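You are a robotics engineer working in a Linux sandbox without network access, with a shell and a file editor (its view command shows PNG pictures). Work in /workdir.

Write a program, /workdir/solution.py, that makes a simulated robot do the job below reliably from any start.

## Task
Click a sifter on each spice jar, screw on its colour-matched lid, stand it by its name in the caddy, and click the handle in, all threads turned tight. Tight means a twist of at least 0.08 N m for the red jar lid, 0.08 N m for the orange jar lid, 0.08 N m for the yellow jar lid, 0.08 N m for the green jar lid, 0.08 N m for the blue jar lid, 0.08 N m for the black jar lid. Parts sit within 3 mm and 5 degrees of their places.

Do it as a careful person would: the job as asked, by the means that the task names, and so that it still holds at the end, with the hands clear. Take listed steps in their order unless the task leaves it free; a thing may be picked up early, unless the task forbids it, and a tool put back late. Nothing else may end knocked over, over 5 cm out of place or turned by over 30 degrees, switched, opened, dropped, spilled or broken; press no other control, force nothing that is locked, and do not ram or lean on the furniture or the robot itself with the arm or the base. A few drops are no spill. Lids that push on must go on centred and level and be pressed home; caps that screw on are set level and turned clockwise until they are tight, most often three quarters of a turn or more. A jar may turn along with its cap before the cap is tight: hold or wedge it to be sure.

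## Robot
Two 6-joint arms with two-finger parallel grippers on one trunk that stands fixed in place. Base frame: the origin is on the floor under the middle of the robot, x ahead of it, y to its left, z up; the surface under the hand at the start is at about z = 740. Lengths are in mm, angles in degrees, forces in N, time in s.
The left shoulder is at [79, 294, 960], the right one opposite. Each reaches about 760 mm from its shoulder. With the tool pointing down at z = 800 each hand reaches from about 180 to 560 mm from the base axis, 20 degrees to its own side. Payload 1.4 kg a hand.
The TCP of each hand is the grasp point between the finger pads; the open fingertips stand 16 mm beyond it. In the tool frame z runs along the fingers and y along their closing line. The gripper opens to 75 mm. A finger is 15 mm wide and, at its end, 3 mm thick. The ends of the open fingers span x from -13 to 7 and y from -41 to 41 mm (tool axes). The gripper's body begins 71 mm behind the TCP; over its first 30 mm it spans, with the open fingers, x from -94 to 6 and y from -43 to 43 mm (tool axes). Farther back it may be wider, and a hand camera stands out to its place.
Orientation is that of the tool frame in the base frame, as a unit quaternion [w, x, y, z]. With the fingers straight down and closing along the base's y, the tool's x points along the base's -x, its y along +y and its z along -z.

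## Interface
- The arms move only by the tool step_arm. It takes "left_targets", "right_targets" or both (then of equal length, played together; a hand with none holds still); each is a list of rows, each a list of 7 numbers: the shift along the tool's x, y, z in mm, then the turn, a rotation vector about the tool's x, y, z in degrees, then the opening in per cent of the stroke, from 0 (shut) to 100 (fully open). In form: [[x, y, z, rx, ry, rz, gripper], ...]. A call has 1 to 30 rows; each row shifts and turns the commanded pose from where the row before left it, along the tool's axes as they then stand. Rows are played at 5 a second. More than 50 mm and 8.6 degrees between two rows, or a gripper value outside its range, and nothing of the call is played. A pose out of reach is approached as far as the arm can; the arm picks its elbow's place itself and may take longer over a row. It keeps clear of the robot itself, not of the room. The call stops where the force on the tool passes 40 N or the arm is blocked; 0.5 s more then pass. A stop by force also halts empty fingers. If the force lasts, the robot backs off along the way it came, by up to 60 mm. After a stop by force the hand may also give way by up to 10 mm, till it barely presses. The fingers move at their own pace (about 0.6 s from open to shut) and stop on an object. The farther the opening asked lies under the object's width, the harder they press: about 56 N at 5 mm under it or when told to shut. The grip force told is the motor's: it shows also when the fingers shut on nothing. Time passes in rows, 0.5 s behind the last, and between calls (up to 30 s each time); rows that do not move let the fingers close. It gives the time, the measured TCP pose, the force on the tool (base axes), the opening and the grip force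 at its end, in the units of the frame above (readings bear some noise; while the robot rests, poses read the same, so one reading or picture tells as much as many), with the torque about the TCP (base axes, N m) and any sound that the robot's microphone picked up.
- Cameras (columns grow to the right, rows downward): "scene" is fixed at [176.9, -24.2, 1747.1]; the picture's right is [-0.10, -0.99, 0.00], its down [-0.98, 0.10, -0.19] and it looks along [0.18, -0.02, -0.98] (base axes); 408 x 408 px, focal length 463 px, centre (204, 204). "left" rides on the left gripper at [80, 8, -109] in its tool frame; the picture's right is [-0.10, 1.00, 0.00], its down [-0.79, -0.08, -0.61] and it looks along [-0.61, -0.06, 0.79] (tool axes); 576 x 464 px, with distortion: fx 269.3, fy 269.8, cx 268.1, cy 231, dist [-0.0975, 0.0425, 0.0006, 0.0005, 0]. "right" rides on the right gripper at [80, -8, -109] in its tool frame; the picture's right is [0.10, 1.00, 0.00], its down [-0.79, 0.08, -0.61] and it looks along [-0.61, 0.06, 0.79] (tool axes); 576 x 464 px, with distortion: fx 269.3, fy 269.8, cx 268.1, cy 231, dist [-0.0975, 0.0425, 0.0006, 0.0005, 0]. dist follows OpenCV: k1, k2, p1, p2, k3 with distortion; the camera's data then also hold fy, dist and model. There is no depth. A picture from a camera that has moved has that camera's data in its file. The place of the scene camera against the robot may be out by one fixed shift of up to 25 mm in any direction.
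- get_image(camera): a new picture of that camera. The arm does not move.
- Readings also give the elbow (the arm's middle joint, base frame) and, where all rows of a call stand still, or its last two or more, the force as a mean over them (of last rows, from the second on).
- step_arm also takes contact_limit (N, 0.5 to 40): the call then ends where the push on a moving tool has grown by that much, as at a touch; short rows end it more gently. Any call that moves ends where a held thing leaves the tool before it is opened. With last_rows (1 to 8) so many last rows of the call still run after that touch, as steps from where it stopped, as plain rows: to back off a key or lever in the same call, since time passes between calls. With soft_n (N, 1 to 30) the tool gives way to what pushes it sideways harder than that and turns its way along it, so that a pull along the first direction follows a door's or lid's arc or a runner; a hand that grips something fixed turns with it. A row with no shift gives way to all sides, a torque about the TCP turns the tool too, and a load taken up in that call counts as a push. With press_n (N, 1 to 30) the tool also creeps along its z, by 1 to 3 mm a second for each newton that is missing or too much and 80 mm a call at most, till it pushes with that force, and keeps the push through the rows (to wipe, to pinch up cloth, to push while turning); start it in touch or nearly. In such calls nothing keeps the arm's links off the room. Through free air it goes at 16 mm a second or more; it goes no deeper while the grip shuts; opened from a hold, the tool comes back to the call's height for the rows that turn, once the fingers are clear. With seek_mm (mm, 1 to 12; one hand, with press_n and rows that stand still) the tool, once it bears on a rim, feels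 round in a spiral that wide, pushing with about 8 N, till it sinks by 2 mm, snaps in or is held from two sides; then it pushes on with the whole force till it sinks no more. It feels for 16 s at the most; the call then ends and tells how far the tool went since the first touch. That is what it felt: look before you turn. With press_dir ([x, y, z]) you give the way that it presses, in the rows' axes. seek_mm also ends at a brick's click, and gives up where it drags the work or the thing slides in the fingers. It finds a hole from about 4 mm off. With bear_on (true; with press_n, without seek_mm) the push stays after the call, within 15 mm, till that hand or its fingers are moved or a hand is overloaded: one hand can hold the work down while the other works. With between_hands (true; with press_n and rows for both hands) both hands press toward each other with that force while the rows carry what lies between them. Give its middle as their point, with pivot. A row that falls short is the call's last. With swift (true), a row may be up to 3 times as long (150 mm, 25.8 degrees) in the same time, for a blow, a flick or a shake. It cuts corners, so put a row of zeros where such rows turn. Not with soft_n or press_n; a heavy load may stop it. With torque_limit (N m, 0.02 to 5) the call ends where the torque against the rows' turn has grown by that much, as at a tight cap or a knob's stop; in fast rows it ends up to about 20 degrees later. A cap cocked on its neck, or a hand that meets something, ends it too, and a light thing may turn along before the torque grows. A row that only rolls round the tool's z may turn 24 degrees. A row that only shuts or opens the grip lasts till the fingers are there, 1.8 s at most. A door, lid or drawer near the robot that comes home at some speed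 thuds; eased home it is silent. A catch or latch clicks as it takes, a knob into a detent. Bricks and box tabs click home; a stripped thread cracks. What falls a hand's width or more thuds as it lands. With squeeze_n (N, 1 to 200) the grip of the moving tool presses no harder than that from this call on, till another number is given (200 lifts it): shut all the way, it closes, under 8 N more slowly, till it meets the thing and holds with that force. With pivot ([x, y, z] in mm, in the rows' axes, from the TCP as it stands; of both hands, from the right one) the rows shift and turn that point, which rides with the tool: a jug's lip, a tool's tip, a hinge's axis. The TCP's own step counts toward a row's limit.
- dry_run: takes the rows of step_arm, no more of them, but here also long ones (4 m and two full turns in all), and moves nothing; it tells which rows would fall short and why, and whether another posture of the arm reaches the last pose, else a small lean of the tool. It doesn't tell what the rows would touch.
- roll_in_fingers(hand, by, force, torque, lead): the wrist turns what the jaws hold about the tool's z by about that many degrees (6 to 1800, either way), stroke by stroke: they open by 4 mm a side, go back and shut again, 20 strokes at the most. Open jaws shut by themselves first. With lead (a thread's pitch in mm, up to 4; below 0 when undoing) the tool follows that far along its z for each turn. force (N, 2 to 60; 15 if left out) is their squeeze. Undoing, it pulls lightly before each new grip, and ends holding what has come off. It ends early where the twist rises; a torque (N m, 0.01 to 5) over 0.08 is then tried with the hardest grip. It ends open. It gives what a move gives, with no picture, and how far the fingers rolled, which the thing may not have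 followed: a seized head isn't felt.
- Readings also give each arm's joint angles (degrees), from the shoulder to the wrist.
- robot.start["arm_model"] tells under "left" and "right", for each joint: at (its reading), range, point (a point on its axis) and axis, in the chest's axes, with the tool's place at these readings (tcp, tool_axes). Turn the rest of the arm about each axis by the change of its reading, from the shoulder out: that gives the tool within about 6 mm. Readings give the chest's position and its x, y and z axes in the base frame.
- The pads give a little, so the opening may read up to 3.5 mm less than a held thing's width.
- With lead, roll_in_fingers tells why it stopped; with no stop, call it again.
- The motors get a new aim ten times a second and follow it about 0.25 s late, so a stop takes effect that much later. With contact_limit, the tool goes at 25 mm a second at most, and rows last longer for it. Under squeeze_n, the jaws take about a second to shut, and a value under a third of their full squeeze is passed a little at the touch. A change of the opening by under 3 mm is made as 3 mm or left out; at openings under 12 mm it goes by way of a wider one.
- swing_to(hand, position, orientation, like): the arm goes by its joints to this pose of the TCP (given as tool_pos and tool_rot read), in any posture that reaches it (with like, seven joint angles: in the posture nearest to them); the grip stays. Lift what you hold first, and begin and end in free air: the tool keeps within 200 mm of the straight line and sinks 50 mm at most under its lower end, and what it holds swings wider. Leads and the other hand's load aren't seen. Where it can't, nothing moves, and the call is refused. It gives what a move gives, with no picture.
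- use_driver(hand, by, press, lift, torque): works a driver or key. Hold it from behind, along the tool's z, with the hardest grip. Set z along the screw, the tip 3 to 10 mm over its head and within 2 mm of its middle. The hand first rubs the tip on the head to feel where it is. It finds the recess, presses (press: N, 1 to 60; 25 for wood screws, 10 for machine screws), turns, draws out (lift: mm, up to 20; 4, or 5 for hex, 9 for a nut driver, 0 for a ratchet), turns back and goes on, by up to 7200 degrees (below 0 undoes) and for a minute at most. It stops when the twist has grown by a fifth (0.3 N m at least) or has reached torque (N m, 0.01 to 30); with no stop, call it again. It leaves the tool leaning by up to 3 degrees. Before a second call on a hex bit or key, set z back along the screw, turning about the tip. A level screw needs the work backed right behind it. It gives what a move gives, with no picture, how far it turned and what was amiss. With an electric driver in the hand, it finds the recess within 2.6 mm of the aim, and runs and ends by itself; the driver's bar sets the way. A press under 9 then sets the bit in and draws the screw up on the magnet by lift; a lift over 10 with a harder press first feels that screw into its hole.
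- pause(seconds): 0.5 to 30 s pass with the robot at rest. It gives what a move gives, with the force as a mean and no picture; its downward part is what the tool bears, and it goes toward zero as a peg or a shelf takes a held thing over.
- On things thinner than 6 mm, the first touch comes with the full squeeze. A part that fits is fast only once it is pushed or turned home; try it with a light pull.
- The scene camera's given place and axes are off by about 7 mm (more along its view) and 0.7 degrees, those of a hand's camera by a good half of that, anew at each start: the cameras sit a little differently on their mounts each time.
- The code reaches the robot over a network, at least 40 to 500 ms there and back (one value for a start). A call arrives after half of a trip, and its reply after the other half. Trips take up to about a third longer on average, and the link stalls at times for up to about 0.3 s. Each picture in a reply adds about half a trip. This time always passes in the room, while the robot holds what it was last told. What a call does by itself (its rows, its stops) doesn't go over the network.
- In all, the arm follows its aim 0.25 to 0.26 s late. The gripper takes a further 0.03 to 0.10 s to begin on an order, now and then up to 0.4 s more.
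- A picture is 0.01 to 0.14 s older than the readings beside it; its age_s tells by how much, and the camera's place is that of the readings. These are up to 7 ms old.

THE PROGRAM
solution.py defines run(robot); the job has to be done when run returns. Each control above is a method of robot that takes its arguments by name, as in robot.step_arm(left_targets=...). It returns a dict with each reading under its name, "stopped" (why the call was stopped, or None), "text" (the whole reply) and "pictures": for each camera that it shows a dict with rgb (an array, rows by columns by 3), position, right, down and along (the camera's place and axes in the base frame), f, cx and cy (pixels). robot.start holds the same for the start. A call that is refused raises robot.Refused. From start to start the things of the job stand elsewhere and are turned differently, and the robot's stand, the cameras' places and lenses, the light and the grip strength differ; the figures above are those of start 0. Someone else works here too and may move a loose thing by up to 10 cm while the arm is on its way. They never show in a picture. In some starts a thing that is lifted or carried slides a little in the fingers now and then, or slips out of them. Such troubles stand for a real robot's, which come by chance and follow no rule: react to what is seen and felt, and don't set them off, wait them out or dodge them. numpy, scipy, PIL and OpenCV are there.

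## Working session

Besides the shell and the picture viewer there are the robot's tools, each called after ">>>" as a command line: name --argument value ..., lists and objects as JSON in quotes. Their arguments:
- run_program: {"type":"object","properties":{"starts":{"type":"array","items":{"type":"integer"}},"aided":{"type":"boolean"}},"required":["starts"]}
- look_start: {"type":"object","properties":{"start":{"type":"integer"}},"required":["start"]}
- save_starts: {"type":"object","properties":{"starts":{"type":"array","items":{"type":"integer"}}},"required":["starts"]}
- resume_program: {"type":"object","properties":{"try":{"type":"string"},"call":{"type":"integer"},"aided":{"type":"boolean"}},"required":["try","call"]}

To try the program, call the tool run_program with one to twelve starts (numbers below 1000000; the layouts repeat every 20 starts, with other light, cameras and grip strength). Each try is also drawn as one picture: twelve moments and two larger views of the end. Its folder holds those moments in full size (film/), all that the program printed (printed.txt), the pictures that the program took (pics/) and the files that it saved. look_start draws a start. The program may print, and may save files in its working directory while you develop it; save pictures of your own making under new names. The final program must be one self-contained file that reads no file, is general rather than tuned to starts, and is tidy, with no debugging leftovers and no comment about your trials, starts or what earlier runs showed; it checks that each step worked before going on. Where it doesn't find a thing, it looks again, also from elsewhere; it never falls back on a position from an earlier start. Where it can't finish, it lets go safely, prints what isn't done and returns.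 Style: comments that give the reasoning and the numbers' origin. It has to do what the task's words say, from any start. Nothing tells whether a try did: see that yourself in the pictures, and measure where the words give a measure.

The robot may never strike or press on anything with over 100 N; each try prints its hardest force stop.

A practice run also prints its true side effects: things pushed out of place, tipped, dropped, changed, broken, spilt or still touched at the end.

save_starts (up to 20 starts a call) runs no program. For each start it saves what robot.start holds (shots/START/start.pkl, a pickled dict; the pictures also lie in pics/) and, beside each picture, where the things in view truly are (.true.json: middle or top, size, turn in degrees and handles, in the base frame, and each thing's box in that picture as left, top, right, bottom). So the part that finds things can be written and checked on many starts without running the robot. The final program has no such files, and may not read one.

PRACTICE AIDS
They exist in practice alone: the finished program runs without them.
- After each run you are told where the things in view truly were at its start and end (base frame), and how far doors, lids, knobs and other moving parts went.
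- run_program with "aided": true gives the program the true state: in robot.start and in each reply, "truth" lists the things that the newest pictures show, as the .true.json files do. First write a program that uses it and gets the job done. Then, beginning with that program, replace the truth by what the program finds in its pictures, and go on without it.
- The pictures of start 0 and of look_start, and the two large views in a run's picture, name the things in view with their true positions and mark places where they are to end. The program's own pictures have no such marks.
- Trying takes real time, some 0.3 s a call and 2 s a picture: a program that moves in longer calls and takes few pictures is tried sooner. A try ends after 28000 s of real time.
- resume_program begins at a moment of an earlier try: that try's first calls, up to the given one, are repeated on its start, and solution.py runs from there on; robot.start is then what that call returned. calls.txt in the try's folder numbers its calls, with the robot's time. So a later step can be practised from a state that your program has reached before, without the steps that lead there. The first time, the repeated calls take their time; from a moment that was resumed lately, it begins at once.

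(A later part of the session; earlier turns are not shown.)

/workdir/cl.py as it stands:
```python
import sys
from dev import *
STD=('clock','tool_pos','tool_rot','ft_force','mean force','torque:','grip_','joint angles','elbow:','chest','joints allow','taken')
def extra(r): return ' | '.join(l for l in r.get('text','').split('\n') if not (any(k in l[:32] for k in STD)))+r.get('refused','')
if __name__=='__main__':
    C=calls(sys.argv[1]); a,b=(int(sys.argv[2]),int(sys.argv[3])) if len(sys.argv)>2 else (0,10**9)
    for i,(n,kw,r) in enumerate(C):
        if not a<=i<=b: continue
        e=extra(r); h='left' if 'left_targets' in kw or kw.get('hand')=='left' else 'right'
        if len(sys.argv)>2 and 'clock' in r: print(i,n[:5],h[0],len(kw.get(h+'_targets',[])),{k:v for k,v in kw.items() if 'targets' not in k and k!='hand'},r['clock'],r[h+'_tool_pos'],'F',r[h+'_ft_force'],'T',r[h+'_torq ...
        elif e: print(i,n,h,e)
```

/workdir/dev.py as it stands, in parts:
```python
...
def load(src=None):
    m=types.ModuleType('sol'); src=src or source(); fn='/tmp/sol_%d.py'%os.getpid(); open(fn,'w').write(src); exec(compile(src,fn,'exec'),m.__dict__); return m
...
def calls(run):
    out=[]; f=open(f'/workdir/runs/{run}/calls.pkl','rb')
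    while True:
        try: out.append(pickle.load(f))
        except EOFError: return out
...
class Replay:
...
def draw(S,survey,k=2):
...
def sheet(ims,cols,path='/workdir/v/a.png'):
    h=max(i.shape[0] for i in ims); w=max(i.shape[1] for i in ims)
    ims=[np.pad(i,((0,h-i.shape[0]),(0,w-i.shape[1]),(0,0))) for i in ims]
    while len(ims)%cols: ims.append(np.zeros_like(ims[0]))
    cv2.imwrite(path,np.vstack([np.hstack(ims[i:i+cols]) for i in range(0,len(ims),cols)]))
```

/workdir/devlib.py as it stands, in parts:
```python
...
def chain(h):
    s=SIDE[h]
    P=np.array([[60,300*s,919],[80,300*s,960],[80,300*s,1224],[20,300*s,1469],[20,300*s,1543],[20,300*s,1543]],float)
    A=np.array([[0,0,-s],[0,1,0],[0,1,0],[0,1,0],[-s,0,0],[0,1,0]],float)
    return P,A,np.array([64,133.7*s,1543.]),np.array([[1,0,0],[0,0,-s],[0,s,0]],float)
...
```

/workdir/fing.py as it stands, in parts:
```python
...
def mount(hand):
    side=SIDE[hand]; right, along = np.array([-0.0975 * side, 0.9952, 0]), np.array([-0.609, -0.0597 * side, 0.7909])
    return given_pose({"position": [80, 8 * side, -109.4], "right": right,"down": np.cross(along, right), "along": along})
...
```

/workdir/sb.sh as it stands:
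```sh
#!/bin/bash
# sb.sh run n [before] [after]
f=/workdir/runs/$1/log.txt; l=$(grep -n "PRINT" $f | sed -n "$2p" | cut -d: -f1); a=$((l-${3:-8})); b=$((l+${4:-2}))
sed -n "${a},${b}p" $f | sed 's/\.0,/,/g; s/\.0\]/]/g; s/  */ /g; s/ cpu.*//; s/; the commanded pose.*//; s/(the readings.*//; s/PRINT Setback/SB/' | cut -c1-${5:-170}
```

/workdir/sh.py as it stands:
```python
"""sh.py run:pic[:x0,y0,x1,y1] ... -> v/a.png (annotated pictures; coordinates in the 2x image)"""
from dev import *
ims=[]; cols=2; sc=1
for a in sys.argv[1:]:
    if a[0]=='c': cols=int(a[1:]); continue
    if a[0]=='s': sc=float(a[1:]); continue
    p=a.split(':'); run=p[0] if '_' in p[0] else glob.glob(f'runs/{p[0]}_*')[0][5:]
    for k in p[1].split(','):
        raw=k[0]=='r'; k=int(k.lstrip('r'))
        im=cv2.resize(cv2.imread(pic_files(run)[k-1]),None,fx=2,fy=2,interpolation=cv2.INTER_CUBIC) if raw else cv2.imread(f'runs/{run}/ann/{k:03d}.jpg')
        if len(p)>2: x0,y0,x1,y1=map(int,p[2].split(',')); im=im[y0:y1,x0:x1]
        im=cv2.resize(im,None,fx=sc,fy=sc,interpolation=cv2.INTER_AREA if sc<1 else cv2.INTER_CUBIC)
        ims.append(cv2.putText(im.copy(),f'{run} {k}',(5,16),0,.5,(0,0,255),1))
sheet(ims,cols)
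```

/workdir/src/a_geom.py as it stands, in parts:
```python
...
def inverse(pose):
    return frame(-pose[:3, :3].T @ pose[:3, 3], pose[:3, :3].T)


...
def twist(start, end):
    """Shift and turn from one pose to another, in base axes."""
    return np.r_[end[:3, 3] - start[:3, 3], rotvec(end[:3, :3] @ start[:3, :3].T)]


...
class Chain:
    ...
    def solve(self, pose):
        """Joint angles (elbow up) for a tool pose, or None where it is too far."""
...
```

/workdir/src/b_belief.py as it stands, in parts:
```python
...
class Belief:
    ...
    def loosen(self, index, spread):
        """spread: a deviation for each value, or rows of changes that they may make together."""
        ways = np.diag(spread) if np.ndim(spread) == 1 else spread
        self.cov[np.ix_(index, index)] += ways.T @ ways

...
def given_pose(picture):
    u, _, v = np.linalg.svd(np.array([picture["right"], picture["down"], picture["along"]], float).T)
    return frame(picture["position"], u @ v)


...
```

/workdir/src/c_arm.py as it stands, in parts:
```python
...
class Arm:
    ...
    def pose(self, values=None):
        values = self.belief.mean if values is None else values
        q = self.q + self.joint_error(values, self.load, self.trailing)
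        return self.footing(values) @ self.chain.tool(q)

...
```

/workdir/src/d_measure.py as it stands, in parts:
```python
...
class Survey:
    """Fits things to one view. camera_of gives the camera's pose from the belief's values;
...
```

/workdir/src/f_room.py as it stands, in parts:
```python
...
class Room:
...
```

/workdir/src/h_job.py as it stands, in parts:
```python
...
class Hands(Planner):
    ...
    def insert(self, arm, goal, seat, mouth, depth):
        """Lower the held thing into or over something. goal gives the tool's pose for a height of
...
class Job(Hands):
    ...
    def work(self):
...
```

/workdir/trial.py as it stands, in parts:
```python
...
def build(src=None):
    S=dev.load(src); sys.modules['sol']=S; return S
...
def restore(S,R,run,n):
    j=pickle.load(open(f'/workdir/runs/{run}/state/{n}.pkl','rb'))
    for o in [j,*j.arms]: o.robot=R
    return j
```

```bash
cd /workdir; ./sb.sh 021_start74 3 9 6 170; python cl.py 021_start74 657 663 | cut -c1-190; ./sb.sh 021_start81 2 7 3 170;  python cl.py 021_start81 605 610 | cut -c1-190; ./sb.sh 021_start78 1 4 14 170; python cl.py 021_start78 705 716 | cut -c1-250
```

```text
[644|1240] pic 134 left n=4 sup=0.94 dhand [-0.3 -0.3 0. ]
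[646|1243] settled [ 0.4 0.4 -0.4] rot [-0.3 0.2 -0. ]
[648|1246] clasped w=44.5 local [51.8 0. 59.8]
[648|1246] insert L caddy 30.0 8.0
[650|1251] pic 135 left n=3 sup=0.95 dhand [-0.2 0.2 -0.6] held 0.95 d[-0.7 0.9 -0.7 -0.3 -0.3 0.3]
[652|1254] pic 136 left n=2 sup=0.96 dhand [-0.2 -0.8 0.6] held 0.97 d[ 0.1 0.1 -0.1 -0. 0.1 0. ]
[654|1256] pic 137 left n=2 sup=0.92 dhand [ 0.1 -0.1 0. ] held 0.99 d[ 0. 0. -0. -0. 0. 0.]
[658|1262] settled [-1.7 1.2 -1.5] rot [0.2 0.2 0.3]
[660|1267] bear F=8 miss [1.4 0.3 2.5] z=10.4 hd=-31 ft [0.7 0.8 9.2] tq=0.000 w=44.5 
[662|1269] SB: the left arm stopped in row 1 (left hand): the force on the tool passed its limit at 40 N 
[662|1269] --- next (plan 0.1s)
[662|1269] stand_in_well orange jar R 35 9.0 30.7
[662|1269] pick R orange jar 35 9.0
[665|1279] pic 138 right n=7 sup=0.87 dhand [-0.1 0.7 -0.1]
[668|1284] settled [ 1.1 -1.3 -0.2] rot [0. 0.4 0.1]
[670|1287] clasped w=44.9 local [41.7 -0. 68.4]
657 step_ l 3 {} 1260.3 [634.5, 66.9, 854.0] F [-4.1, 0.8, -2.4] T [-0.04, -0.02, -0.02] w 44.5 
658 step_ l 4 {} 1261.7 [632.1, 68.4, 850.6] F [0.5, 0.3, -1.8] T [-0.04, 0.0, -0.01] w 44.5 
659 step_ l 17 {} 1265.8 [634.6, 67.4, 828.4] F [-0.8, 0.6, -1.3] T [0.03, -0.01, 0.0] w 44.5 
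660 step_ l 3 {} 1267.0 [632.5, 68.6, 824.7] F [0.7, 0.8, 9.2] T [-0.1, -0.07, 0.0] w 44.5 
661 step_ l 1 {} 1268.1 [611.6, 76.2, 789.4] F [-0.2, 0.3, 0.1] T [0.02, -0.03, 0.0] w 55.4 stops so far: 1, the hardest at 40 N | stopped in row 1 (left hand): the force on the tool passed 
662 swing l 0 {'position': [611.6, 76.2, 789.4], 'orientation': [0.315, 0.242, 0.912, -0.098], 'like': [20.6, 59.2, 0.0, 65.5, 17.5, 82.8, -6.7]} 1269.0 [611.0, 76.2, 789.4] F [0.4, 0.0, 0.5
663 step_ l 27 {} 1275.1 [191.9, 477.1, 1002.5] F [-0.1, 0.6, 1.3] T [-0.02, 0.02, -0.02] w 55.4 stops so far: 1, the hardest at 40 N
[595|1218] clasped w=44.8 local [57. 0. 54.8]
[595|1218] insert L caddy 30.0 8.0
[597|1223] pic 129 left n=4 sup=0.92 dhand [-0.3 -0.3 -0.5] held 0.82 d[ 0.1 -0.1 -0.4 0.1 0.1 -0.1]
[599|1226] pic 130 left n=3 sup=0.94 dhand [-0.1 -0.1 0.2] held 0.89 d[ 0.1 0.1 -0. -0. 0.1 0. ]
[601|1228] pic 131 left n=3 sup=0.89 dhand [-0.3 -0.6 -0.1] held 0.89 d[ 0. 0. -0. -0. 0. 0.]
[605|1234] settled [-0.9 -0.1 -1.1] rot [ 0.5 0.4 -0.2]
[607|1240] bear F=8 miss [ 1.3 -1.9 1.9] z=9.8 hd=-23 ft [ 1.7 -0.9 8.1] tq=-0.050 w=44.8 
[609|1242] SB: the left arm stopped in row 1 (left hand): the force on the tool passed its limit at 40 N 
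[609|1242] --- next (plan 0.1s)
[609|1242] stand_in_well orange jar R 35 0.8 13.0
[609|1242] pick R orange jar 35 0.8
605 step_ l 3 {} 1234.4 [566.7, 80.8, 850.3] F [-1.9, 0.8, -1.4] T [-0.02, -0.03, -0.01] w 44.8 
606 step_ l 18 {} 1238.7 [566.7, 80.6, 826.5] F [-0.1, 0.4, 1.0] T [-0.01, 0.07, 0.0] w 44.8 
607 step_ l 3 {} 1240.0 [565.0, 80.7, 823.7] F [1.7, -0.9, 8.1] T [-0.13, 0.03, -0.05] w 44.8 
608 step_ l 1 {} 1241.1 [535.5, 93.9, 786.0] F [0.8, 0.6, 1.0] T [-0.03, -0.04, -0.02] w 55.9 stops so far: 1, the hardest at 40 N | stopped in row 1 (left hand): the force on the tool passe
609 swing l 0 {'position': [535.5, 93.9, 786.0], 'orientation': [0.344, 0.182, 0.918, -0.075], 'like': [23.3, 42.2, 0.0, 100.8, -4.3, 89.8, 0.9]} 1242.0 [535.3, 94.2, 785.9] F [0.9, -0.2, -1
610 step_ l 25 {} 1247.8 [195.4, 477.3, 1003.5] F [1.0, 1.5, 0.2] T [0.04, -0.01, -0.04] w 55.9 stops so far: 1, the hardest at 40 N
[703|1360] settled [0.9 1.1 2.5] rot [-0. -0.2 -0.1]
[705|1362] clasped w=16.8 local [ 34.6 -21.2 139.6]
[706|1365] insert L caddy 30.0 9.0
[708|1369] pic 150 left n=5 sup=0.21 dhand [-0. 0. 0.] held 0.57 d[ 0. 0.9 0.1 -0.4 -0.1 0.1]
[708|1369] SB: the caddy isn't to be seen in its place.
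[708|1369] overview
[711|1377] pic 151 scene n=8 sup=0.91 held 0.67 d[ 1.5 -0.1 -0. 0.1 0.5 0. ]
[711|1377] put_back L
[711|1377] insert L stand 22.0 4.0
[713|1387] SB: the left arm didn't get to where it was sent.
[713|1387] put_back L
[713|1387] insert L stand 22.0 4.0
[714|1388] SB: the left arm didn't get to where it was sent.
[714|1388] put_back L
[714|1388] insert L stand 22.0 4.0
[715|1389] SB: the left arm didn't get to where it was sent.
[715|1389] put_back L
[715|1389] insert L stand 22.0 4.0
[716|1390] SB: the left arm didn't get to where it was sent.
705 step_ l 2 {} 1362.3 [589.0, 233.8, 902.4] F [1.3, -0.1, -0.1] T [0.04, 0.04, 0.02] w 16.8 
706 step_ l 10 {} 1364.9 [589.3, 234.1, 935.4] F [-3.8, -0.3, -1.1] T [-0.01, -0.05, -0.03] w 16.8 
707 step_ l 16 {} 1368.7 [493.0, 39.2, 1013.9] F [4.2, -2.2, 2.2] T [-0.01, 0.04, 0.0] w 16.8 
709 step_ l 30 {} 1375.8 [212.7, 504.2, 1021.0] F [2.7, 2.0, -0.2] T [0.08, 0.01, 0.0] w 16.8 
710 step_ l 5 {} 1377.4 [201.1, 502.8, 1004.2] F [1.8, 1.7, 0.6] T [0.0, 0.01, 0.02] w 16.8 
712 step_ l 30 {} 1384.6 [598.2, 287.0, 1044.2] F [-9.0, -0.3, -6.1] T [-0.01, -0.39, 0.06] w 16.8 
713 step_ l 7 {} 1386.7 [610.6, 254.3, 1026.8] F [-7.1, 0.5, -4.4] T [-0.02, -0.4, -0.02] w 16.8 
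714 step_ l 3 {} 1387.9 [609.3, 257.8, 1014.2] F [6.1, -0.9, -0.3] T [-0.05, -0.29, 0.0] w 16.8 
715 step_ l 3 {} 1389.2 [604.6, 259.7, 1026.5] F [-5.9, -0.3, -5.0] T [0.02, -0.37, -0.01] w 16.8 
716 step_ l 3 {} 1390.4 [606.6, 256.4, 1022.0] F [-5.7, -0.1, -3.5] T [-0.05, -0.34, -0.02] w 16.8 
```

```bash
cd /workdir; python - <<'E'
from dev import *
C=calls('021_start78')
for i in (707,712,713,714,715): print(i,C[i][2]['left_joint angles'],C[i][2]['left_elbow'],C[i][2]['left_tool_rot'])
E
python sh.py c3 s0.55 021_start78:149,150,151,152,153,154; ./sb.sh 021_start78 13 2 12 150;
```

```text
707 [31.7, 41.2, 0.0, 41.9, 74.5, 78.4, -64.2] [224.7, 198.1, 1158.9] [0.214, 0.738, 0.639, -0.041]
712 [1.1, 42.2, 0.0, 36.4, 74.7, 74.2, -93.6] [257.0, 296.0, 1156.0] [0.255, 0.73, 0.63, 0.073]
713 [3.6, 45.2, 0.0, 35.6, 73.6, 71.6, -99.6] [267.1, 287.3, 1146.1] [0.262, 0.776, 0.57, 0.059]
714 [3.3, 46.4, 0.0, 35.6, 74.3, 71.8, -99.7] [271.0, 287.9, 1142.0] [0.25, 0.776, 0.576, 0.049]
715 [3.1, 44.3, 0.0, 36.6, 74.5, 71.8, -99.8] [264.0, 288.9, 1149.0] [0.255, 0.775, 0.575, 0.054]
[723|1399] put_back L
[723|1399] insert L stand 22.0 4.0
[724|1400] SB: the left arm didn't get to where it was sent.
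[724|1400] put_back L
[724|1400] insert L stand 22.0 4.0
[726|1402] pic 152 left n=4 sup=0.77 dhand [-0.5 1.1 -1.6] held 0.67 d[ 0.4 -1. -0. 0.4 -0. -0.1]
[728|1404] pic 153 left n=3 sup=0.78 dhand [-0.9 -1.2 -0.9] held 0.70 d[ 1.4 -0.2 0. 0. 0.3 -0. ]
[730|1406] pic 154 left n=3 sup=0.78 dhand [-1.7 -0.2 -1.1] held 0.63 d[ 1.1 -0.3 -0.3 0.1 0.3 -0. ]
[734|1411] settled [-1.4 0.6 -4. ] rot [0.4 0.2 0.1]
[736|1416] bear F=8 miss [2.7 0.9 0.4] z=4.4 hd=-106 ft [-1.5 -0.7 5.9] tq=0.030 w=16.8 
[738|1418] --- next (plan 0.5s)
[738|1418] fit_handle L [ -1.3 1.6 143.3] [0. 0. 7.]
[741|1428] pic 155 left n=2 sup=0.44 dhand [0.1 0.3 0.1]
[741|1428] SB: the handle isn't to be seen in its place.
[741|1428] overview
```

View /workdir/v/a.png

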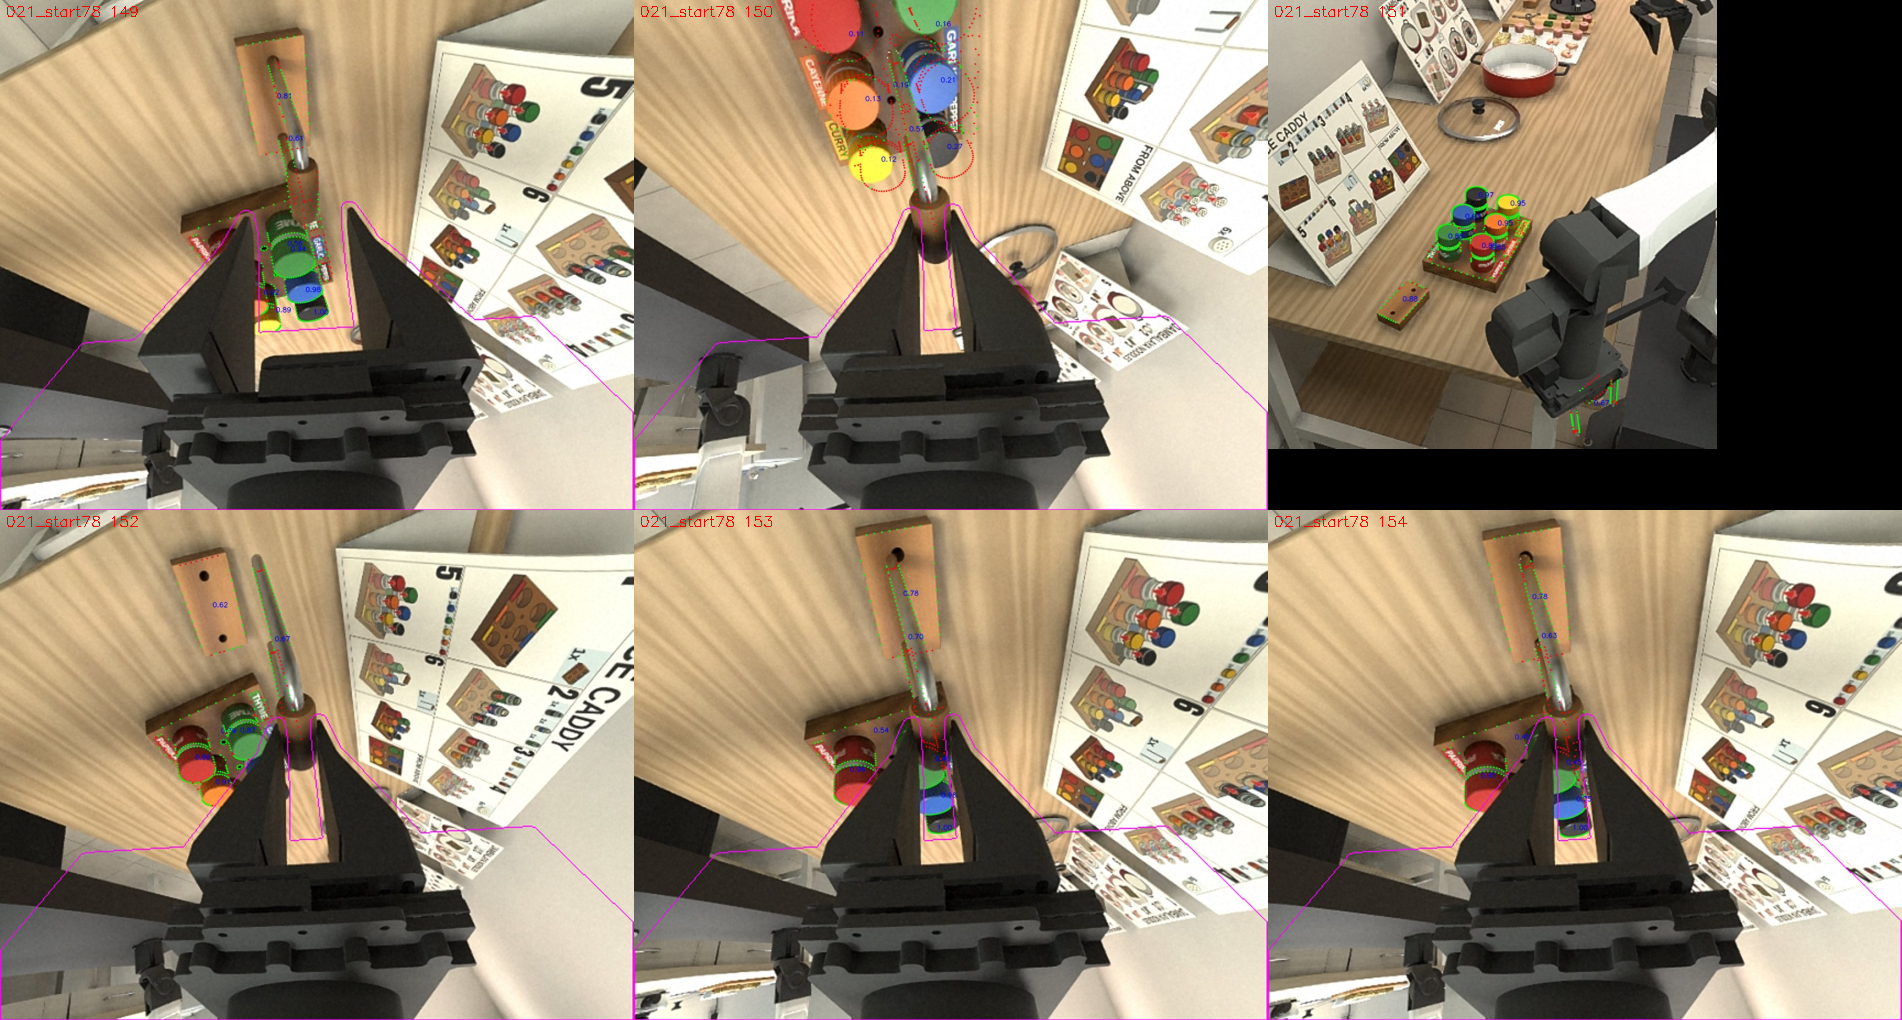

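```bash
cd /workdir; cat > t20.py <<'E'
import sys,trial,dev,numpy as np,re
S=trial.build()
for run in sys.argv[1:]:
    C=dev.calls(run); k=0; last=None
    sup={int(m.group(1)):(float(m.group(3)),int(m.group(2))) for m in re.finditer(r'pic (\d+) \w+ n=(\d+) sup=([\d.]+)',open(f'runs/{run}/log.txt').read())}
    for i,(n,kw,r) in enumerate(C):
        if n=='get_image':
            k+=1; h=kw['camera']
            if h=='scene': continue
            side=S.SIDE[h]; right,along=np.array([-0.0975*side,0.9952,0]),np.array([-0.609,-0.0597*side,0.7909])
            M=S.given_pose({"position":[80,8*side,-109.4],"right":right,"down":np.cross(along,right),"along":along})
            P=S.given_pose(r['pictures'][h])@S.inverse(M); d=P[:3,3]-last[h+'_tool_pos']
            if (np.linalg.norm(d)>3 or sup[k][0]<.45) and sup[k][1]>1 and prev!='get_image': print(run[-2:],'call',i,'pic',k,h,'sup',sup[k],'moved since reading',d.round(1),'age',r['pictures'][h].get('age_s'),'q',last[h+'_joint angles'],'F',last[h+'_ft_force'],last[h+'_torque'])
        elif 'clock' in r: last=r
        prev=n
E
python t20.py $(cd runs; ls -d 021_*) | sed 's/  */ /g' | cut -c1-220
```

```text
78 call 708 pic 150 left sup (0.21, 5) moved since reading [-0.6 0.6 -1.1] age 0.019 q [31.7, 41.2, 0.0, 41.9, 74.5, 78.4, -64.2] F [4.2, -2.2, 2.2] [-0.01, 0.04, 0.0]
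78 call 741 pic 155 left sup (0.44, 2) moved since reading [ 0.6 -0.1 0.7] age 0.047 q [2.4, 43.9, 0.0, 54.4, 61.6, 89.2, 79.6] F [4.1, 0.1, 1.4] [-0.01, -0.04, -0.01]
79 call 653 pic 133 right sup (0.55, 2) moved since reading [-3.6 -1. -2.8] age 0.051 q [16.4, 53.3, 0.0, 50.9, 61.6, 78.3, -25.5] F [-1.1, -0.3, -1.3] [-0.03, 0.02, 0.03]
80 call 786 pic 188 left sup (0.39, 2) moved since reading [-0.6 0. -0.4] age 0.113 q [7.6, 58.4, 0.0, 31.8, 83.0, 98.7, 94.2] F [-5.5, 1.3, -2.6] [-0.03, -0.11, -0.03]
80 call 828 pic 219 left sup (0.52, 2) moved since reading [-1.5 -0.3 -4.1] age 0.1 q [11.3, 50.1, 0.0, 33.1, 83.5, 106.0, 99.1] F [5.8, -2.2, 0.6] [-0.03, 0.07, -0.08]
80 call 856 pic 240 left sup (0.44, 2) moved since reading [-0.3 0.2 0.1] age 0.105 q [11.3, 49.1, 0.0, 32.7, 83.7, 106.4, 99.2] F [3.4, -1.0, 0.1] [-0.03, 0.0, -0.01]
```

```bash
cd /workdir; cat > t21.py <<'E'
import sys,trial,dev,numpy as np,copy
run=sys.argv[1]; n=int(sys.argv[2]); calls=[int(c) for c in sys.argv[3:]]
S=trial.build(open(f'runs/{run}/src.py').read())
R=dev.Replay(run); R.n=n; R.kk=sum(c[0]=='get_image' for c in R.c[:n+1])-1
j=trial.restore(S,R,run,n)
st=S.Room.study; ims=[]
def study(s,sv):
    a=next((a for a in s.arms if a.mount[0] in sv.camera_index),None)
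    if R.n in calls:
        m,c=s.belief.mean.copy(),s.belief.cov.copy(); p=a.pose()
        print('q',a.q,'load',a.load,'zero',m[a.zero],'sag',m[a.sag],'sd',np.sqrt(np.diag(c))[a.zero],np.sqrt(np.diag(c))[a.sag])
        s.belief.loosen(a.play,np.array([.3,.3,.3,1,1,1.]))
        v=S.Survey(s.belief,sv.view,sv.camera_of,sv.camera_index,sv.things).run()
        print(R.n,'play',s.belief.mean[a.play],'dpose',S.twist(p,a.pose()),{str(t):round(x,2) for t,x in v.support.items()}); ims.append(dev.draw(S,v,1))
        s.belief.mean,s.belief.cov=m,c
    return st(s,sv)
S.Room.study=study
R.stop=max(calls)+1
try: j.work()
except dev.End: pass
dev.sheet(ims,3)
E
ls runs/021_start78/state | sort -n | tail -8 | tr '\n' ' '; ls runs/021_start79/state | sort -n | tail -12 | tr '\n' ' '; n=$(ls runs/021_start78/state | sed 's/.pkl//' | sort -n | awk '$1<705' | tail -1); python t21.py 021_start78 $n 708 726 728 730 741;  n=$(ls runs/021_start79/state | sed 's/.pkl//' | sort -n | awk '$1<652' | tail -1); python t21.py 021_start79 $n 653; ./sb.sh 021_start79 1 6 3
```

```text
676.pkl 696.pkl 738.pkl 743.pkl 822.pkl 833.pkl 857.pkl 859.pkl 511.pkl 559.pkl 602.pkl 624.pkl 644.pkl 663.pkl 683.pkl 710.pkl 729.pkl 750.pkl 784.pkl 787.pkl q [ 31.61  41.14  42.2   74.51  78.27 -64.22] load [ 0.   11.46  5.76  0.62  0.09  0.01] zero [ 0.03 -0.58  0.13  6.6   0.57 -0.35] sag [0.   0.06 0.06 0.36 0.38 0.2 ] sd [0.15 0.16 0.13 0.1  0.04 0.07] [0.   0.01 0.02 0.05 0.14 0.15]
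708 play [ 0.07 -1.02 -0.3  -1.12  0.12 -0.1 ] dpose [ 3.75 -2.59 10.66 -1.17 -2.18 -0.15] {'caddy': np.float64(0.86), 'handle': np.float64(0.61), 'yellow jar': np.float64(0.85), 'blue jar': np.float64(0.71), 'red jar': np.float64(0.93), 'green jar': np.float64(0.75), 'orange jar': np.float64(0.81), 'black jar': np.float64(0.63)}
Setback: the caddy isn't to be seen in its place.
Setback: the left arm didn't get to where it was sent.
Setback: the left arm didn't get to where it was sent.
Setback: the left arm didn't get to where it was sent.
Setback: the left arm didn't get to where it was sent.
Setback: the left arm didn't get to where it was sent.
Setback: the left arm didn't get to where it was sent.
Setback: the left arm didn't get to where it was sent.
Setback: the left arm didn't get to where it was sent.
Setback: the left arm didn't get to where it was sent.
Setback: the left arm didn't get to where it was sent.
Setback: the left arm didn't get to where it was sent.
Setback: the left arm didn't get to where it was sent.
q [  3.15  44.27  36.57  74.93  71.75 -99.77] load [ 0.   11.8   5.75  0.7   0.15  0.02] zero [ 0.01 -0.49  0.07  6.6   0.59 -0.37] sag [0.   0.06 0.07 0.36 0.37 0.2 ] sd [0.15 0.15 0.13 0.1  0.04 0.07] [0.   0.01 0.02 0.05 0.14 0.15]
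726 play [ 0.29  0.25  0.36 -0.14  0.47 -0.02] dpose [-0.23 -1.18 -3.98  0.48  0.43 -0.17] {'caddy': np.float64(0.67), 'stand': np.float64(0.91), 'handle': np.float64(0.67), 'red jar': np.float64(0.91), 'green jar': np.float64(0.83), 'orange jar': np.float64(0.91)}
q [  6.26  52.66  40.54  74.19  71.85 -96.78] load [ 0.   12.65  5.76  0.37  0.16  0.01] zero [-0.01 -0.55  0.01  6.66  0.65 -0.34] sag [0.   0.07 0.06 0.36 0.42 0.2 ] sd [0.15 0.15 0.13 0.1  0.04 0.07] [0.   0.01 0.02 0.05 0.14 0.15]
728 play [ 0.11  0.06  0.26  0.03  0.07 -0.23] dpose [-0.91 -1.22 -1.63 -0.06  0.24 -0.32] {'caddy': np.float64(0.54), 'stand': np.float64(0.75), 'handle': np.float64(0.69), 'blue jar': np.float64(0.92), 'red jar': np.float64(0.96), 'green jar': np.float64(0.39), 'black jar': np.float64(1.0)}
q [  5.87  49.93  46.79  68.87  71.6  -96.87] load [ 0.   12.5   5.87  0.42  0.16  0.01] zero [-0.   -0.56 -0.04  6.7   0.66 -0.34] sag [0.   0.07 0.06 0.34 0.43 0.19] sd [0.15 0.15 0.13 0.1  0.04 0.07] [0.   0.01 0.02 0.05 0.14 0.15]
730 play [ 0.31 -0.    0.19  0.35  0.42  0.13] dpose [-2.45 -0.7  -1.05  0.31  0.55  0.04] {'caddy': np.float64(0.45), 'stand': np.float64(0.78), 'handle': np.float64(0.65), 'blue jar': np.float64(0.79), 'red jar': np.float64(0.96), 'green jar': np.float64(0.44), 'black jar': np.float64(1.0)}
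q [ 2.42 44.   54.12 61.64 89.16 79.62] load [ 0.   11.74  5.83  0.52  0.01  0.  ] zero [-0.   -0.57 -0.1   6.76  0.69 -0.31] sag [0.   0.07 0.07 0.33 0.46 0.19] sd [0.15 0.15 0.13 0.1  0.04 0.07] [0.   0.01 0.02 0.05 0.14 0.15]
741 play [ 0.03 -0.3  -0.21 -0.62  0.14 -0.03] dpose [ 3.39 -0.01  4.04  0.1  -1.14 -0.03] {'stand': np.float64(0.81), 'handle': np.float64(0.15)}
Setback: the handle isn't to be seen in its place.
q [ 16.44  53.09  51.94  61.52  78.32 -25.49] load [ 0.   13.06  6.01  0.37  0.12 -0.01] zero [ 0.62 -0.34 -0.76 -3.08  1.48 -4.58] sag [0.   0.04 0.03 0.22 0.49 0.2 ] sd [0.15 0.08 0.08 0.04 0.02 0.06] [0.   0.   0.01 0.04 0.11 0.15]
653 play [-0.07  0.21  0.28  0.24 -0.11 -0.14] dpose [-2.26 -1.08 -3.3  -0.15  0.69  0.11] {'caddy': np.float64(0.89), 'green jar': np.float64(0.85), 'blue jar': np.float64(0.81), 'black jar': np.float64(0.94)}
Setback: the caddy isn't to be seen in its place.
[646|1210] pic 131 right n=2 sup=0.93 dhand [0.6 0.3 0.2]
[647|1212] settled [ 0.9 -0.3 -1.2] rot [ 0.1 -0.1 0.2]
[649|1215] clasped w=44.6 local [23.9 -0. 75.8]
[649|1215] insert R caddy 30.0 8.0
[651|1221] pic 132 right n=2 sup=0.91 dhand [-0. -0. -0.1] held 0.92 d[ 0.1 -0.1 0.4 0. -0. -0. ]
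[653|1224] pic 133 right n=2 sup=0.55 dhand [ 0. 0. -0.] held 0.93 d[-0. -0. 0.2 0. 0. -0. ] MISSED caddy
[653|1224] SB: the caddy isn't to be seen in its place.
[653|1224] overview
[655|1231] pic 134 scene n=9 sup=0.78 held 0.71 d[-0. -0. 0. 0. 0. -0.]
[655|1231] put_back R/workdir/t21.py:11: RuntimeWarning: invalid value encountered in sqrt
  print('q',a.q,'load',a.load,'zero',m[a.zero],'sag',m[a.sag],'sd',np.sqrt(np.diag(c))[a.zero],np.sqrt(np.diag(c))[a.sag])
/workdir/t21.py:11: RuntimeWarning: invalid value encountered in sqrt
  print('q',a.q,'load',a.load,'zero',m[a.zero],'sag',m[a.sag],'sd',np.sqrt(np.diag(c))[a.zero],np.sqrt(np.diag(c))[a.sag])
```

```bash
cd /workdir; cat > t22.py <<'E'
import sys,trial,dev,numpy as np,copy
run=sys.argv[1]; n=int(sys.argv[2]); a0,a1=int(sys.argv[3]),int(sys.argv[4])
S=trial.build(open(f'runs/{run}/src.py').read()); S.print=lambda *a:None
R=dev.Replay(run); R.n=n; R.kk=sum(c[0]=='get_image' for c in R.c[:n+1])-1
j=trial.restore(S,R,run,n)
sd=S.Arm.send
def send(a,aims,rest=0,**o):
    sd(a,aims,rest,**o)
    if a0<=R.n<=a1: print(R.n,len(aims),'aim',a.chain.solve(a.aim),'q-aim',a.q-a.chain.solve(a.aim),'droop',a.droop,'fr',a.friction,a.reply[a.hand+'_torque'])
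S.Arm.send=send
R.stop=a1+1
try: j.work()
except dev.End: pass
E
python t22.py 021_start78 696 697 736 | sed 's/  */ /g' | cut -c1-200
```

```text
697 27 aim [-50.3 1.51 97.41 80.55 91.57 2.91] q-aim [ 0.34 0.85 -0.76 -0.16 -0.2 -0.56] droop [ 0.02 -0.13 -0.13 0.03 0.02 -0.05] fr [0.23 0.82 0.55 0.51 0.17 0.42] [-0.01, -0.03, -0.01]
699 33 aim [ 4.9 44.91 52.94 67.81 71.86 -98.68] q-aim [-0.22 -0.66 0.29 -0.3 0.52 0.52] droop [-0.01 0.01 -0.11 0.04 -0.01 -0. ] fr [0.3 0.83 0.47 0.34 0.28 0.16] [0.0, 0.02, 0.02]
701 8 aim [ 6.49 46.41 60.74 57.93 71.94 -96.74] q-aim [-0.21 -0.67 -0.82 0.73 0.21 -0.36] droop [-0.02 0. -0.1 0.04 -0.03 -0.03] fr [0.29 0.82 0.45 0.34 0.29 0.18] [0.03, 0.01, -0.03]
702 3 aim [ 6.25 45.73 60.6 58.69 72.12 -96.66] q-aim [-0.06 0.04 -0.13 -0.02 0.14 -0.29] droop [-0.02 -0.01 -0.07 0.01 -0.03 -0.01] fr [0.29 0.81 0.48 0.36 0.29 0.19] [0.03, 0.02, 0.01]
703 3 aim [ 6.17 45.78 59.64 58.67 71.78 -96.97] q-aim [-0.05 -0.18 0.32 0.06 0.42 -0.14] droop [-0.02 -0.01 -0.07 0.01 -0.03 -0.01] fr [0.29 0.81 0.48 0.36 0.29 0.19] [0.01, -0.04, 0.04]
704 0 aim [ 6.17 45.78 59.64 58.67 71.78 -96.97] q-aim [-0.06 -0.27 0.44 -0.17 0.44 0.05] droop [-0.02 -0.01 -0.07 0.01 -0.03 -0.01] fr [0.29 0.81 0.48 0.36 0.29 0.19] [0.04, -0.02, -0.01]
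705 0 aim [ 6.17 45.78 59.64 58.67 71.78 -96.97] q-aim [-0.06 -0.27 0.44 -0.17 0.44 0.05] droop [-0.02 -0.01 -0.07 0.01 -0.03 -0.01] fr [0.29 0.81 0.48 0.36 0.29 0.19] [0.04, 0.04, 0.02]
706 10 aim [ 6.09 46.44 51.01 66.62 72.14 -96.99] q-aim [-0. -0.82 1.45 -0.85 0.13 -0.01] droop [-0.02 -0.01 -0.07 0.01 -0.03 -0.01] fr [0.29 0.81 0.48 0.36 0.29 0.19] [-0.01, -0.05, -0.03]
707 16 aim [ 31.8 39.04 44.37 73.15 78.82 -63.94] q-aim [-0.17 1.84 -1.82 0.96 -0.46 -0.34] droop [-0.02 -0.01 -0.1 0.04 -0.03 -0.01] fr [0.29 0.81 0.51 0.39 0.29 0.19] [-0.01, 0.04, 0.0]
710 35 aim [-55.01 -2.46 100.54 74.42 89.58 -3.96] q-aim [ 0.24 0.23 0.03 0.07 0.05 -0.27] droop [-0.03 -0.04 -0.07 0.03 -0.01 -0. ] fr [0.28 0.84 0.54 0.41 0.31 0.2 ] [0.0, 0.01, 0.02]
713 37 aim [ 3.71 46.05 34.49 80.46 71.26 -100.04] q-aim [-0.17 -1.04 1.44 -7.05 0.39 0.39] droop [-0.02 -0.01 -0.1 0.03 0. 0. ] fr [0.28 0.81 0.52 0.41 0.29 0.2 ] [-0.02, -0.4, -0.02]
714 3 aim [ 3.13 46.07 34.56 80.51 71.99 -100.05] q-aim [ 0.14 0.01 1.65 -6.54 -0.09 0.32] droop [-0.03 0.02 -0.13 0.06 0. -0. ] fr [0.28 0.84 0.55 0.44 0.29 0.21] [-0.05, -0.29, 0.0]
715 3 aim [ 2.87 44.43 34.46 80.58 71.48 -100.1 ] q-aim [ 0.18 -0.2 2.44 -6.25 0.29 0.3 ] droop [-0.03 -0.01 -0.13 0.09 0. -0. ] fr [0.28 0.81 0.55 0.47 0.29 0.21] [0.02, -0.37, -0.01]
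716 3 aim [ 3.43 46.07 34.33 80.63 71.71 -99.9 ] q-aim [-0.01 -1.37 2.77 -6.85 0.15 0.08] droop [-0.03 0.02 -0.16 0.09 0. -0. ] fr [0.28 0.78 0.58 0.47 0.29 0.21] [-0.05, -0.34, -0.02]
717 3 aim [ 3.39 46.08 34.33 80.69 71.43 -99.9 ] q-aim [-0.07 -1.21 3.12 -7.15 0.53 0.11] droop [-0.03 0.02 -0.16 0.12 0. -0. ] fr [0.28 0.78 0.58 0.5 0.29 0.21] [0.03, -0.34, 0.01]
718 3 aim [ 3.65 46.03 34.42 80.64 71.49 -99.88] q-aim [-0.16 -0.08 -0.09 -7.88 0.33 0.07] droop [-0.03 0.02 -0.16 0.12 0. -0. ] fr [0.28 0.78 0.58 0.5 0.29 0.21] [-0.04, -0.53, 0.01]
719 3 aim [ 3.1 44.47 35.57 80.7 71.77 -99.9 ] q-aim [ 0.06 1.79 -1.92 -7.92 0.13 -0.13] droop [-0.03 -0.01 -0.13 0.15 0. -0. ] fr [0.28 0.75 0.55 0.53 0.29 0.21] [0.0, -0.49, 0.03]
720 3 aim [ 3.14 44.49 35.61 80.7 71.42 -99.68] q-aim [ 0.23 0.88 0.14 -6.59 0.28 0.07] droop [-0.03 -0.01 -0.1 0.15 0. -0. ] fr [0.28 0.75 0.58 0.53 0.29 0.21] [-0.05, -0.36, -0.04]
721 3 aim [ 3.34 45.98 34.49 80.77 71.65 -100.01] q-aim [-0.13 -1.1 2.2 -7.36 0.05 -0.06] droop [-0.03 -0. -0.12 0.18 0. -0. ] fr [0.28 0.74 0.55 0.56 0.29 0.21] [-0.04, -0.38, 0.0]
722 3 aim [ 3.18 45.98 34.41 80.82 71.65 -99.72] q-aim [ 0.12 -0.63 1.47 -7.28 -0.01 0.04] droop [-0.03 -0. -0.15 0.21 0. -0. ] fr [0.28 0.74 0.58 0.59 0.29 0.21] [-0.05, -0.44, -0.05]
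723 3 aim [ 2.91 45.99 34.34 80.86 71.99 -100.08] q-aim [ 0.21 -0.63 1.76 -7.22 -0.05 0.36] droop [-0.03 -0. -0.18 0.21 0. -0. ] fr [0.28 0.74 0.61 0.59 0.29 0.21] [-0.01, -0.39, 0.01]
724 3 aim [ 3.09 45.99 34.32 80.83 71.49 -99.81] q-aim [ 0.12 -0.12 1.61 -7.19 0.18 0.11] droop [-0.03 -0. -0.18 0.21 0. -0. ] fr [0.28 0.74 0.61 0.59 0.29 0.21] [0.0, -0.4, -0.02]
725 3 aim [ 3.18 44.48 34.38 80.81 72. -99.79] q-aim [-0.02 -0.49 2.95 -6.34 -0.15 0.04] droop [-0.03 -0. -0.18 0.21 0. -0. ] fr [0.28 0.74 0.61 0.59 0.29 0.21] [-0.03, -0.25, 0.02]
727 9 aim [ 6.44 49.12 42.98 72.21 72.05 -96.69] q-aim [-0.11 3.33 -2.09 1.85 -0.11 -0.04] droop [-0.03 0.03 -0.21 0.24 0. -0. ] fr [0.28 0.71 0.64 0.62 0.29 0.21] [0.01, 0.01, -0.03]
729 2 aim [ 5.63 48.27 48.1 67.89 71.23 -97.15] q-aim [ 0.24 1.63 -1.38 0.92 0.36 0.31] droop [-0.04 -0. -0.18 0.21 0. -0.01] fr [0.27 0.74 0.67 0.65 0.29 0.2 ] [0.03, -0.02, 0.01]
731 2 aim [ 5.84 49.66 46.5 68.75 71.55 -97.35] q-aim [ 0.05 0.06 1.03 -0.36 0.17 0.22] droop [-0.04 -0.03 -0.15 0.19 0. -0.01] fr [0.27 0.77 0.7 0.66 0.29 0.2 ] [0.02, -0.04, 0.05]
732 2 aim [ 5.86 48.45 47.27 68.26 71.66 -96.61] q-aim [ 0.12 1. 0.91 -0.4 0.2 -0.17] droop [-0.04 -0.03 -0.15 0.19 0. -0.01] fr [0.27 0.77 0.7 0.66 0.29 0.2 ] [-0.01, -0.02, -0.03]
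733 2 aim [ 5.94 48.16 47.93 67.72 71.8 -96.06] q-aim [ 0.06 1.25 0.31 0.1 0.06 -0.7 ] droop [-0.04 -0.03 -0.15 0.19 0. -0.01] fr [0.27 0.77 0.7 0.66 0.29 0.2 ] [-0.02, -0.02, -0.03]
734 3 aim [ 5.97 48.01 48.77 67.72 71.81 -96.83] q-aim [-0.08 1.32 -0.03 -0.1 -0.16 -0.14] droop [-0.04 -0.03 -0.15 0.19 0. -0.01] fr [0.27 0.77 0.7 0.66 0.29 0.2 ] [0.0, 0.01, -0.02]
735 13 aim [ 5.85 49.06 53.04 62.97 71.59 -97.04] q-aim [ 0.01 0.31 -0.61 1.01 0.13 0.02] droop [-0.04 -0.03 -0.15 0.19 0. -0.01] fr [0.27 0.77 0.7 0.66 0.29 0.2 ] [-0.04, 0.14, -0.03]
736 2 aim [ 5.82 52.65 55.1 68.08 72.24 -96.5 ] q-aim [-0.09 -2.62 -2.99 -3.58 -0.67 -0.59] droop [-0.04 -0.03 -0.15 0.19 0. -0.01] fr [0.27 0.77 0.7 0.66 0.29 0.2 ] [-0.09, -0.1, 0.03]
```

```bash
cd /workdir; cat > t23.py <<'E'
import sys,trial,dev,numpy as np,glob,os,pickle
S=trial.build(); out=[]
for run in sorted(os.listdir('runs')):
    if run[:3] not in('020','021'): continue
    n=max(int(f[:-4]) for f in os.listdir(f'runs/{run}/state')); 
    try: j=pickle.load(open(f'runs/{run}/state/{n}.pkl','rb'))
    except Exception as e: print(run,e); continue
    C=dev.calls(run)
    for a in j.arms:
        z=j.belief.mean[a.zero]; h=a.hand; rows=[]
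        for i,(nm,kw,r) in enumerate(C):
            if h+'_targets' in kw and 'clock' in r:
                q=np.delete(r[h+'_joint angles'],2); rows.append([i,*(q+z),q[3],np.hypot(*r[h+'_torque'][:2]),r[h+'_tool_pos'][2]])
        rows=np.array(rows); top=rows[np.argsort(-rows[:,4])[:1]]
        print(run[-2:],h[0],'zero',z.round(1),'max true J4',*['%.1f(J5 %.0f J6 %.0f read %.1f T %.2f)'%(t[4],t[5],t[6],t[7],t[8]) for t in top],'| bad',sum((rows[:,8]>.25)&(rows[:,9]>900)&(rows[:,4]>70)))
E
python t23.py | sed 's/  */ /g'; python - <<'E'
import sys; sys.path.insert(0,'/workdir')
import dev
m=dev.calls('021_start78')[0][2]['arm_model']['left']
print([j['range'] for j in m['joints']] if 'joints' in m else m)
E
```

```text
60 l zero [ 0.1 0.3 0.1 2.1 -0.8 1.8] max true J4 81.6(J5 90 J6 0 read 79.5 T 0.04) | bad 0
60 r zero [-0.2 0. -0.1 1. 0.9 1.8] max true J4 80.7(J5 91 J6 -1 read 79.7 T 0.03) | bad 0
61 l zero [-0. -0.1 -0.1 -0.8 0.3 -0.6] max true J4 83.2(J5 80 J6 86 read 84.0 T 0.04) | bad 0
61 r zero [-0.3 -0.2 -0.3 -2.8 -1.6 -0.8] max true J4 81.0(J5 90 J6 -1 read 83.8 T 0.03) | bad 0
62 l zero [-0.3 -0.2 -0.6 1.6 -2.6 -0.8] max true J4 83.8(J5 90 J6 96 read 82.2 T 0.02) | bad 0
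62 r zero [-0.2 0.2 -0.5 1.3 0.5 1.4] max true J4 82.3(J5 91 J6 -2 read 81.0 T 0.03) | bad 0
63 l zero [-0.6 -0.1 -0. 1.8 -3. 2.5] max true J4 82.0(J5 88 J6 1 read 80.2 T 0.02) | bad 0
63 r zero [ 0.3 0.4 -0.1 -1.4 1.9 2.2] max true J4 80.6(J5 91 J6 1 read 82.0 T 0.01) | bad 0
64 l zero [-0.3 0.3 -0.2 5.7 -1.1 -2.5] max true J4 85.8(J5 90 J6 -4 read 80.1 T 0.02) | bad 0
64 r zero [ 0.1 0.3 0.4 0.2 -0.7 -3.9] max true J4 85.8(J5 78 J6 89 read 85.6 T 0.01) | bad 0
65 l zero [ 0. 0.5 -0.6 2.9 0.1 1.8] max true J4 83.2(J5 91 J6 1 read 80.3 T 0.01) | bad 0
65 r zero [-0.3 -0.4 0.2 0.1 -0.8 -1.2] max true J4 80.7(J5 91 J6 -1 read 80.6 T 0.01) | bad 0
66 l zero [-0.4 -0. 0.3 3.6 -0.5 -1.9] max true J4 83.4(J5 91 J6 -3 read 79.8 T 0.01) | bad 0
66 r zero [-0.2 -0.7 -0.2 -0.4 0.4 4.3] max true J4 84.5(J5 77 J6 80 read 84.9 T 0.06) | bad 0
67 l zero [ 0.3 -0.1 -0.8 -2.2 2.1 -3. ] max true J4 80.8(J5 91 J6 -0 read 83.0 T 0.06) | bad 0
67 r zero [ 0.9 0.4 -0.6 -2.5 2.9 2.5] max true J4 80.7(J5 91 J6 -1 read 83.2 T 0.06) | bad 0
68 l zero [0.3 0. 0.3 2.6 0.4 0.6] max true J4 83.3(J5 89 J6 -73 read 80.7 T 0.04) | bad 0
68 r zero [ 0.2 0.2 0.1 -2.5 0.4 2.2] max true J4 80.0(J5 91 J6 2 read 82.5 T 0.04) | bad 0
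69 l zero [ 0. -0.3 -0.5 2.4 1.9 0.4] max true J4 82.4(J5 93 J6 -1 read 80.0 T 0.02) | bad 0
69 r zero [-0. -0.1 0. 0. -1.3 -1.6] max true J4 80.4(J5 91 J6 -1 read 80.4 T 0.02) | bad 0
70 l zero [ 0.2 -0.1 -0.2 -1.4 0.2 -1.7] max true J4 80.6(J5 91 J6 -1 read 82.0 T 0.05) | bad 0
70 r zero [-0.1 0.5 -0.1 -0.9 0.2 4.5] max true J4 82.9(J5 77 J6 -63 read 83.8 T 0.05) | bad 0
71 l zero [ 0.2 0.4 -0.2 1.7 2.3 -3.5] max true J4 81.6(J5 93 J6 -5 read 79.9 T 0.02) | bad 0
71 r zero [ 0.5 -0.1 0.1 -3.4 0.1 -0.5] max true J4 79.8(J5 91 J6 -0 read 83.2 T 0.06) | bad 0
72 l zero [ 0.1 -0.2 -0.8 -2.8 -1.1 1.6] max true J4 80.4(J5 90 J6 -1 read 83.2 T 0.04) | bad 0
72 r zero [-0.1 -0.3 0.3 -0.2 1. 3.2] max true J4 82.9(J5 89 J6 106 read 83.1 T 0.01) | bad 0
73 l zero [ 0.4 -0.1 -0.4 3. 1.2 0.4] max true J4 83.0(J5 92 J6 -1 read 80.0 T 0.02) | bad 0
73 r zero [ 1.1 0.3 -0.9 -2.3 4.6 2.3] max true J4 80.8(J5 89 J6 -29 read 83.1 T 0.05) | bad 0
74 l zero [-0.3 -0.2 -0.1 -0.4 -1.4 -0.6] max true J4 80.4(J5 90 J6 -2 read 80.8 T 0.02) | bad 0
74 r zero [-0.2 -0.2 -0.4 -2.7 -0.8 1.4] max true J4 81.6(J5 90 J6 -0 read 84.3 T 0.00) | bad 0
75 l zero [ 0.4 0.2 -0.1 -2.1 0.9 1.5] max true J4 80.4(J5 91 J6 -1 read 82.5 T 0.06) | bad 0
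75 r zero [0.2 0.7 0.1 0.1 0.9 4.7] max true J4 81.8(J5 88 J6 107 read 81.7 T 0.05) | bad 0
76 l zero [-0.8 0. -0.5 2.9 -3.6 0.2] max true J4 88.0(J5 72 J6 -63 read 85.1 T 0.04) | bad 2
76 r zero [-0.4 -0.2 0. -3.3 0.5 -3.2] max true J4 81.5(J5 85 J6 24 read 84.8 T 0.03) | bad 0
77 l zero [-0. 0.1 -0. -2.3 0.1 -2. ] max true J4 80.0(J5 91 J6 -3 read 82.3 T 0.03) | bad 0
77 r zero [ 0. -0.1 -0.5 -5.4 -1.4 -0.6] max true J4 80.4(J5 90 J6 0 read 85.8 T 0.01) | bad 0
78 l zero [-0. -0.6 -0.3 7.1 0.6 -0.4] max true J4 86.9(J5 92 J6 -2 read 79.8 T 0.04) | bad 14
78 r zero [-0.5 -0.1 0.1 0.4 -0.8 -2.9] max true J4 85.5(J5 86 J6 14 read 85.1 T 0.02) | bad 0
79 l zero [ 0.4 -0.3 -0.3 -0.3 1.6 2.3] max true J4 80.7(J5 91 J6 -1 read 81.0 T 0.04) | bad 0
79 r zero [ 0.6 -0.3 -0.8 -3. 1.5 -4.6] max true J4 81.6(J5 90 J6 -66 read 84.6 T 0.01) | bad 0
80 l zero [ 0.2 0.3 0.1 2. -0.7 1.7] max true J4 86.1(J5 106 J6 101 read 84.1 T 0.01) | bad 0
80 r zero [-0.3 0.2 -0.2 1. 0.8 1.8] max true J4 80.7(J5 92 J6 0 read 79.7 T 0.03) | bad 0
81 l zero [-0. -0.3 0.2 -1.1 0.2 -0.6] max true J4 80.1(J5 91 J6 -2 read 81.2 T 0.06) | bad 0
81 r zero [-0.2 -0.5 -0. -2.9 -1.5 -0.8] max true J4 80.1(J5 90 J6 -0 read 83.0 T 0.02) | bad 0
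82 l zero [-0.2 -0.2 -0.4 1.5 -2.6 -0.8] max true J4 81.5(J5 89 J6 -2 read 80.0 T 0.02) | bad 0
82 r zero [-0.2 0. -0.6 1.5 0.6 1.4] max true J4 84.7(J5 89 J6 -42 read 83.2 T 0.05) | bad 0
83 l zero [-0.3 -0.3 -0.2 2.2 -3.2 2.6] max true J4 82.2(J5 88 J6 1 read 80.0 T 0.03) | bad 0
83 r zero [ 0.1 0.2 -0. -1.4 1.9 2.4] max true J4 81.8(J5 90 J6 -75 read 83.2 T 0.03) | bad 0
{'at': [25.02, 5.73, 0.0, 89.54, 83.85, 90.39, 25.13], 'range': [[-148.0, 173.0], [-88.0, 118.0], [0.0, 0.0], [2.0, 175.0], [-88.0, 88.0], [2.0, 178.0], [-118.0, 118.0]], 'point': [[60.0, 300.0, -40.9], [78.1, 291.5, 0.0], [78.1, 291.5, 0.0], [102.0, 280.4, 262.7], [328.1, 174.9, 299.9], [364.9, 157.7, 226.5], [329.7, 174.4, 190.6]], 'axis': [[0.0, 0.0, -1.0], [0.4229, 0.9062, 0.0], [0.0, 0.0, 0.0], [0.4229, 0.9062, 0.0], [0.4229, 0.9062, 0.0], [0.9061, -0.4228, 0.0154], [-0.0168, 0.0003, 0.9999]], 'slides': [False, False, False, False, False, False, False], 'tcp': [287.9, 174.3, 58.9], 'tool_axes': [[-0.9999, -0.0021, -0.0168], [-0.0021, 1.0, -0.0003], [0.0168, -0.0003, -0.9999]]}
```

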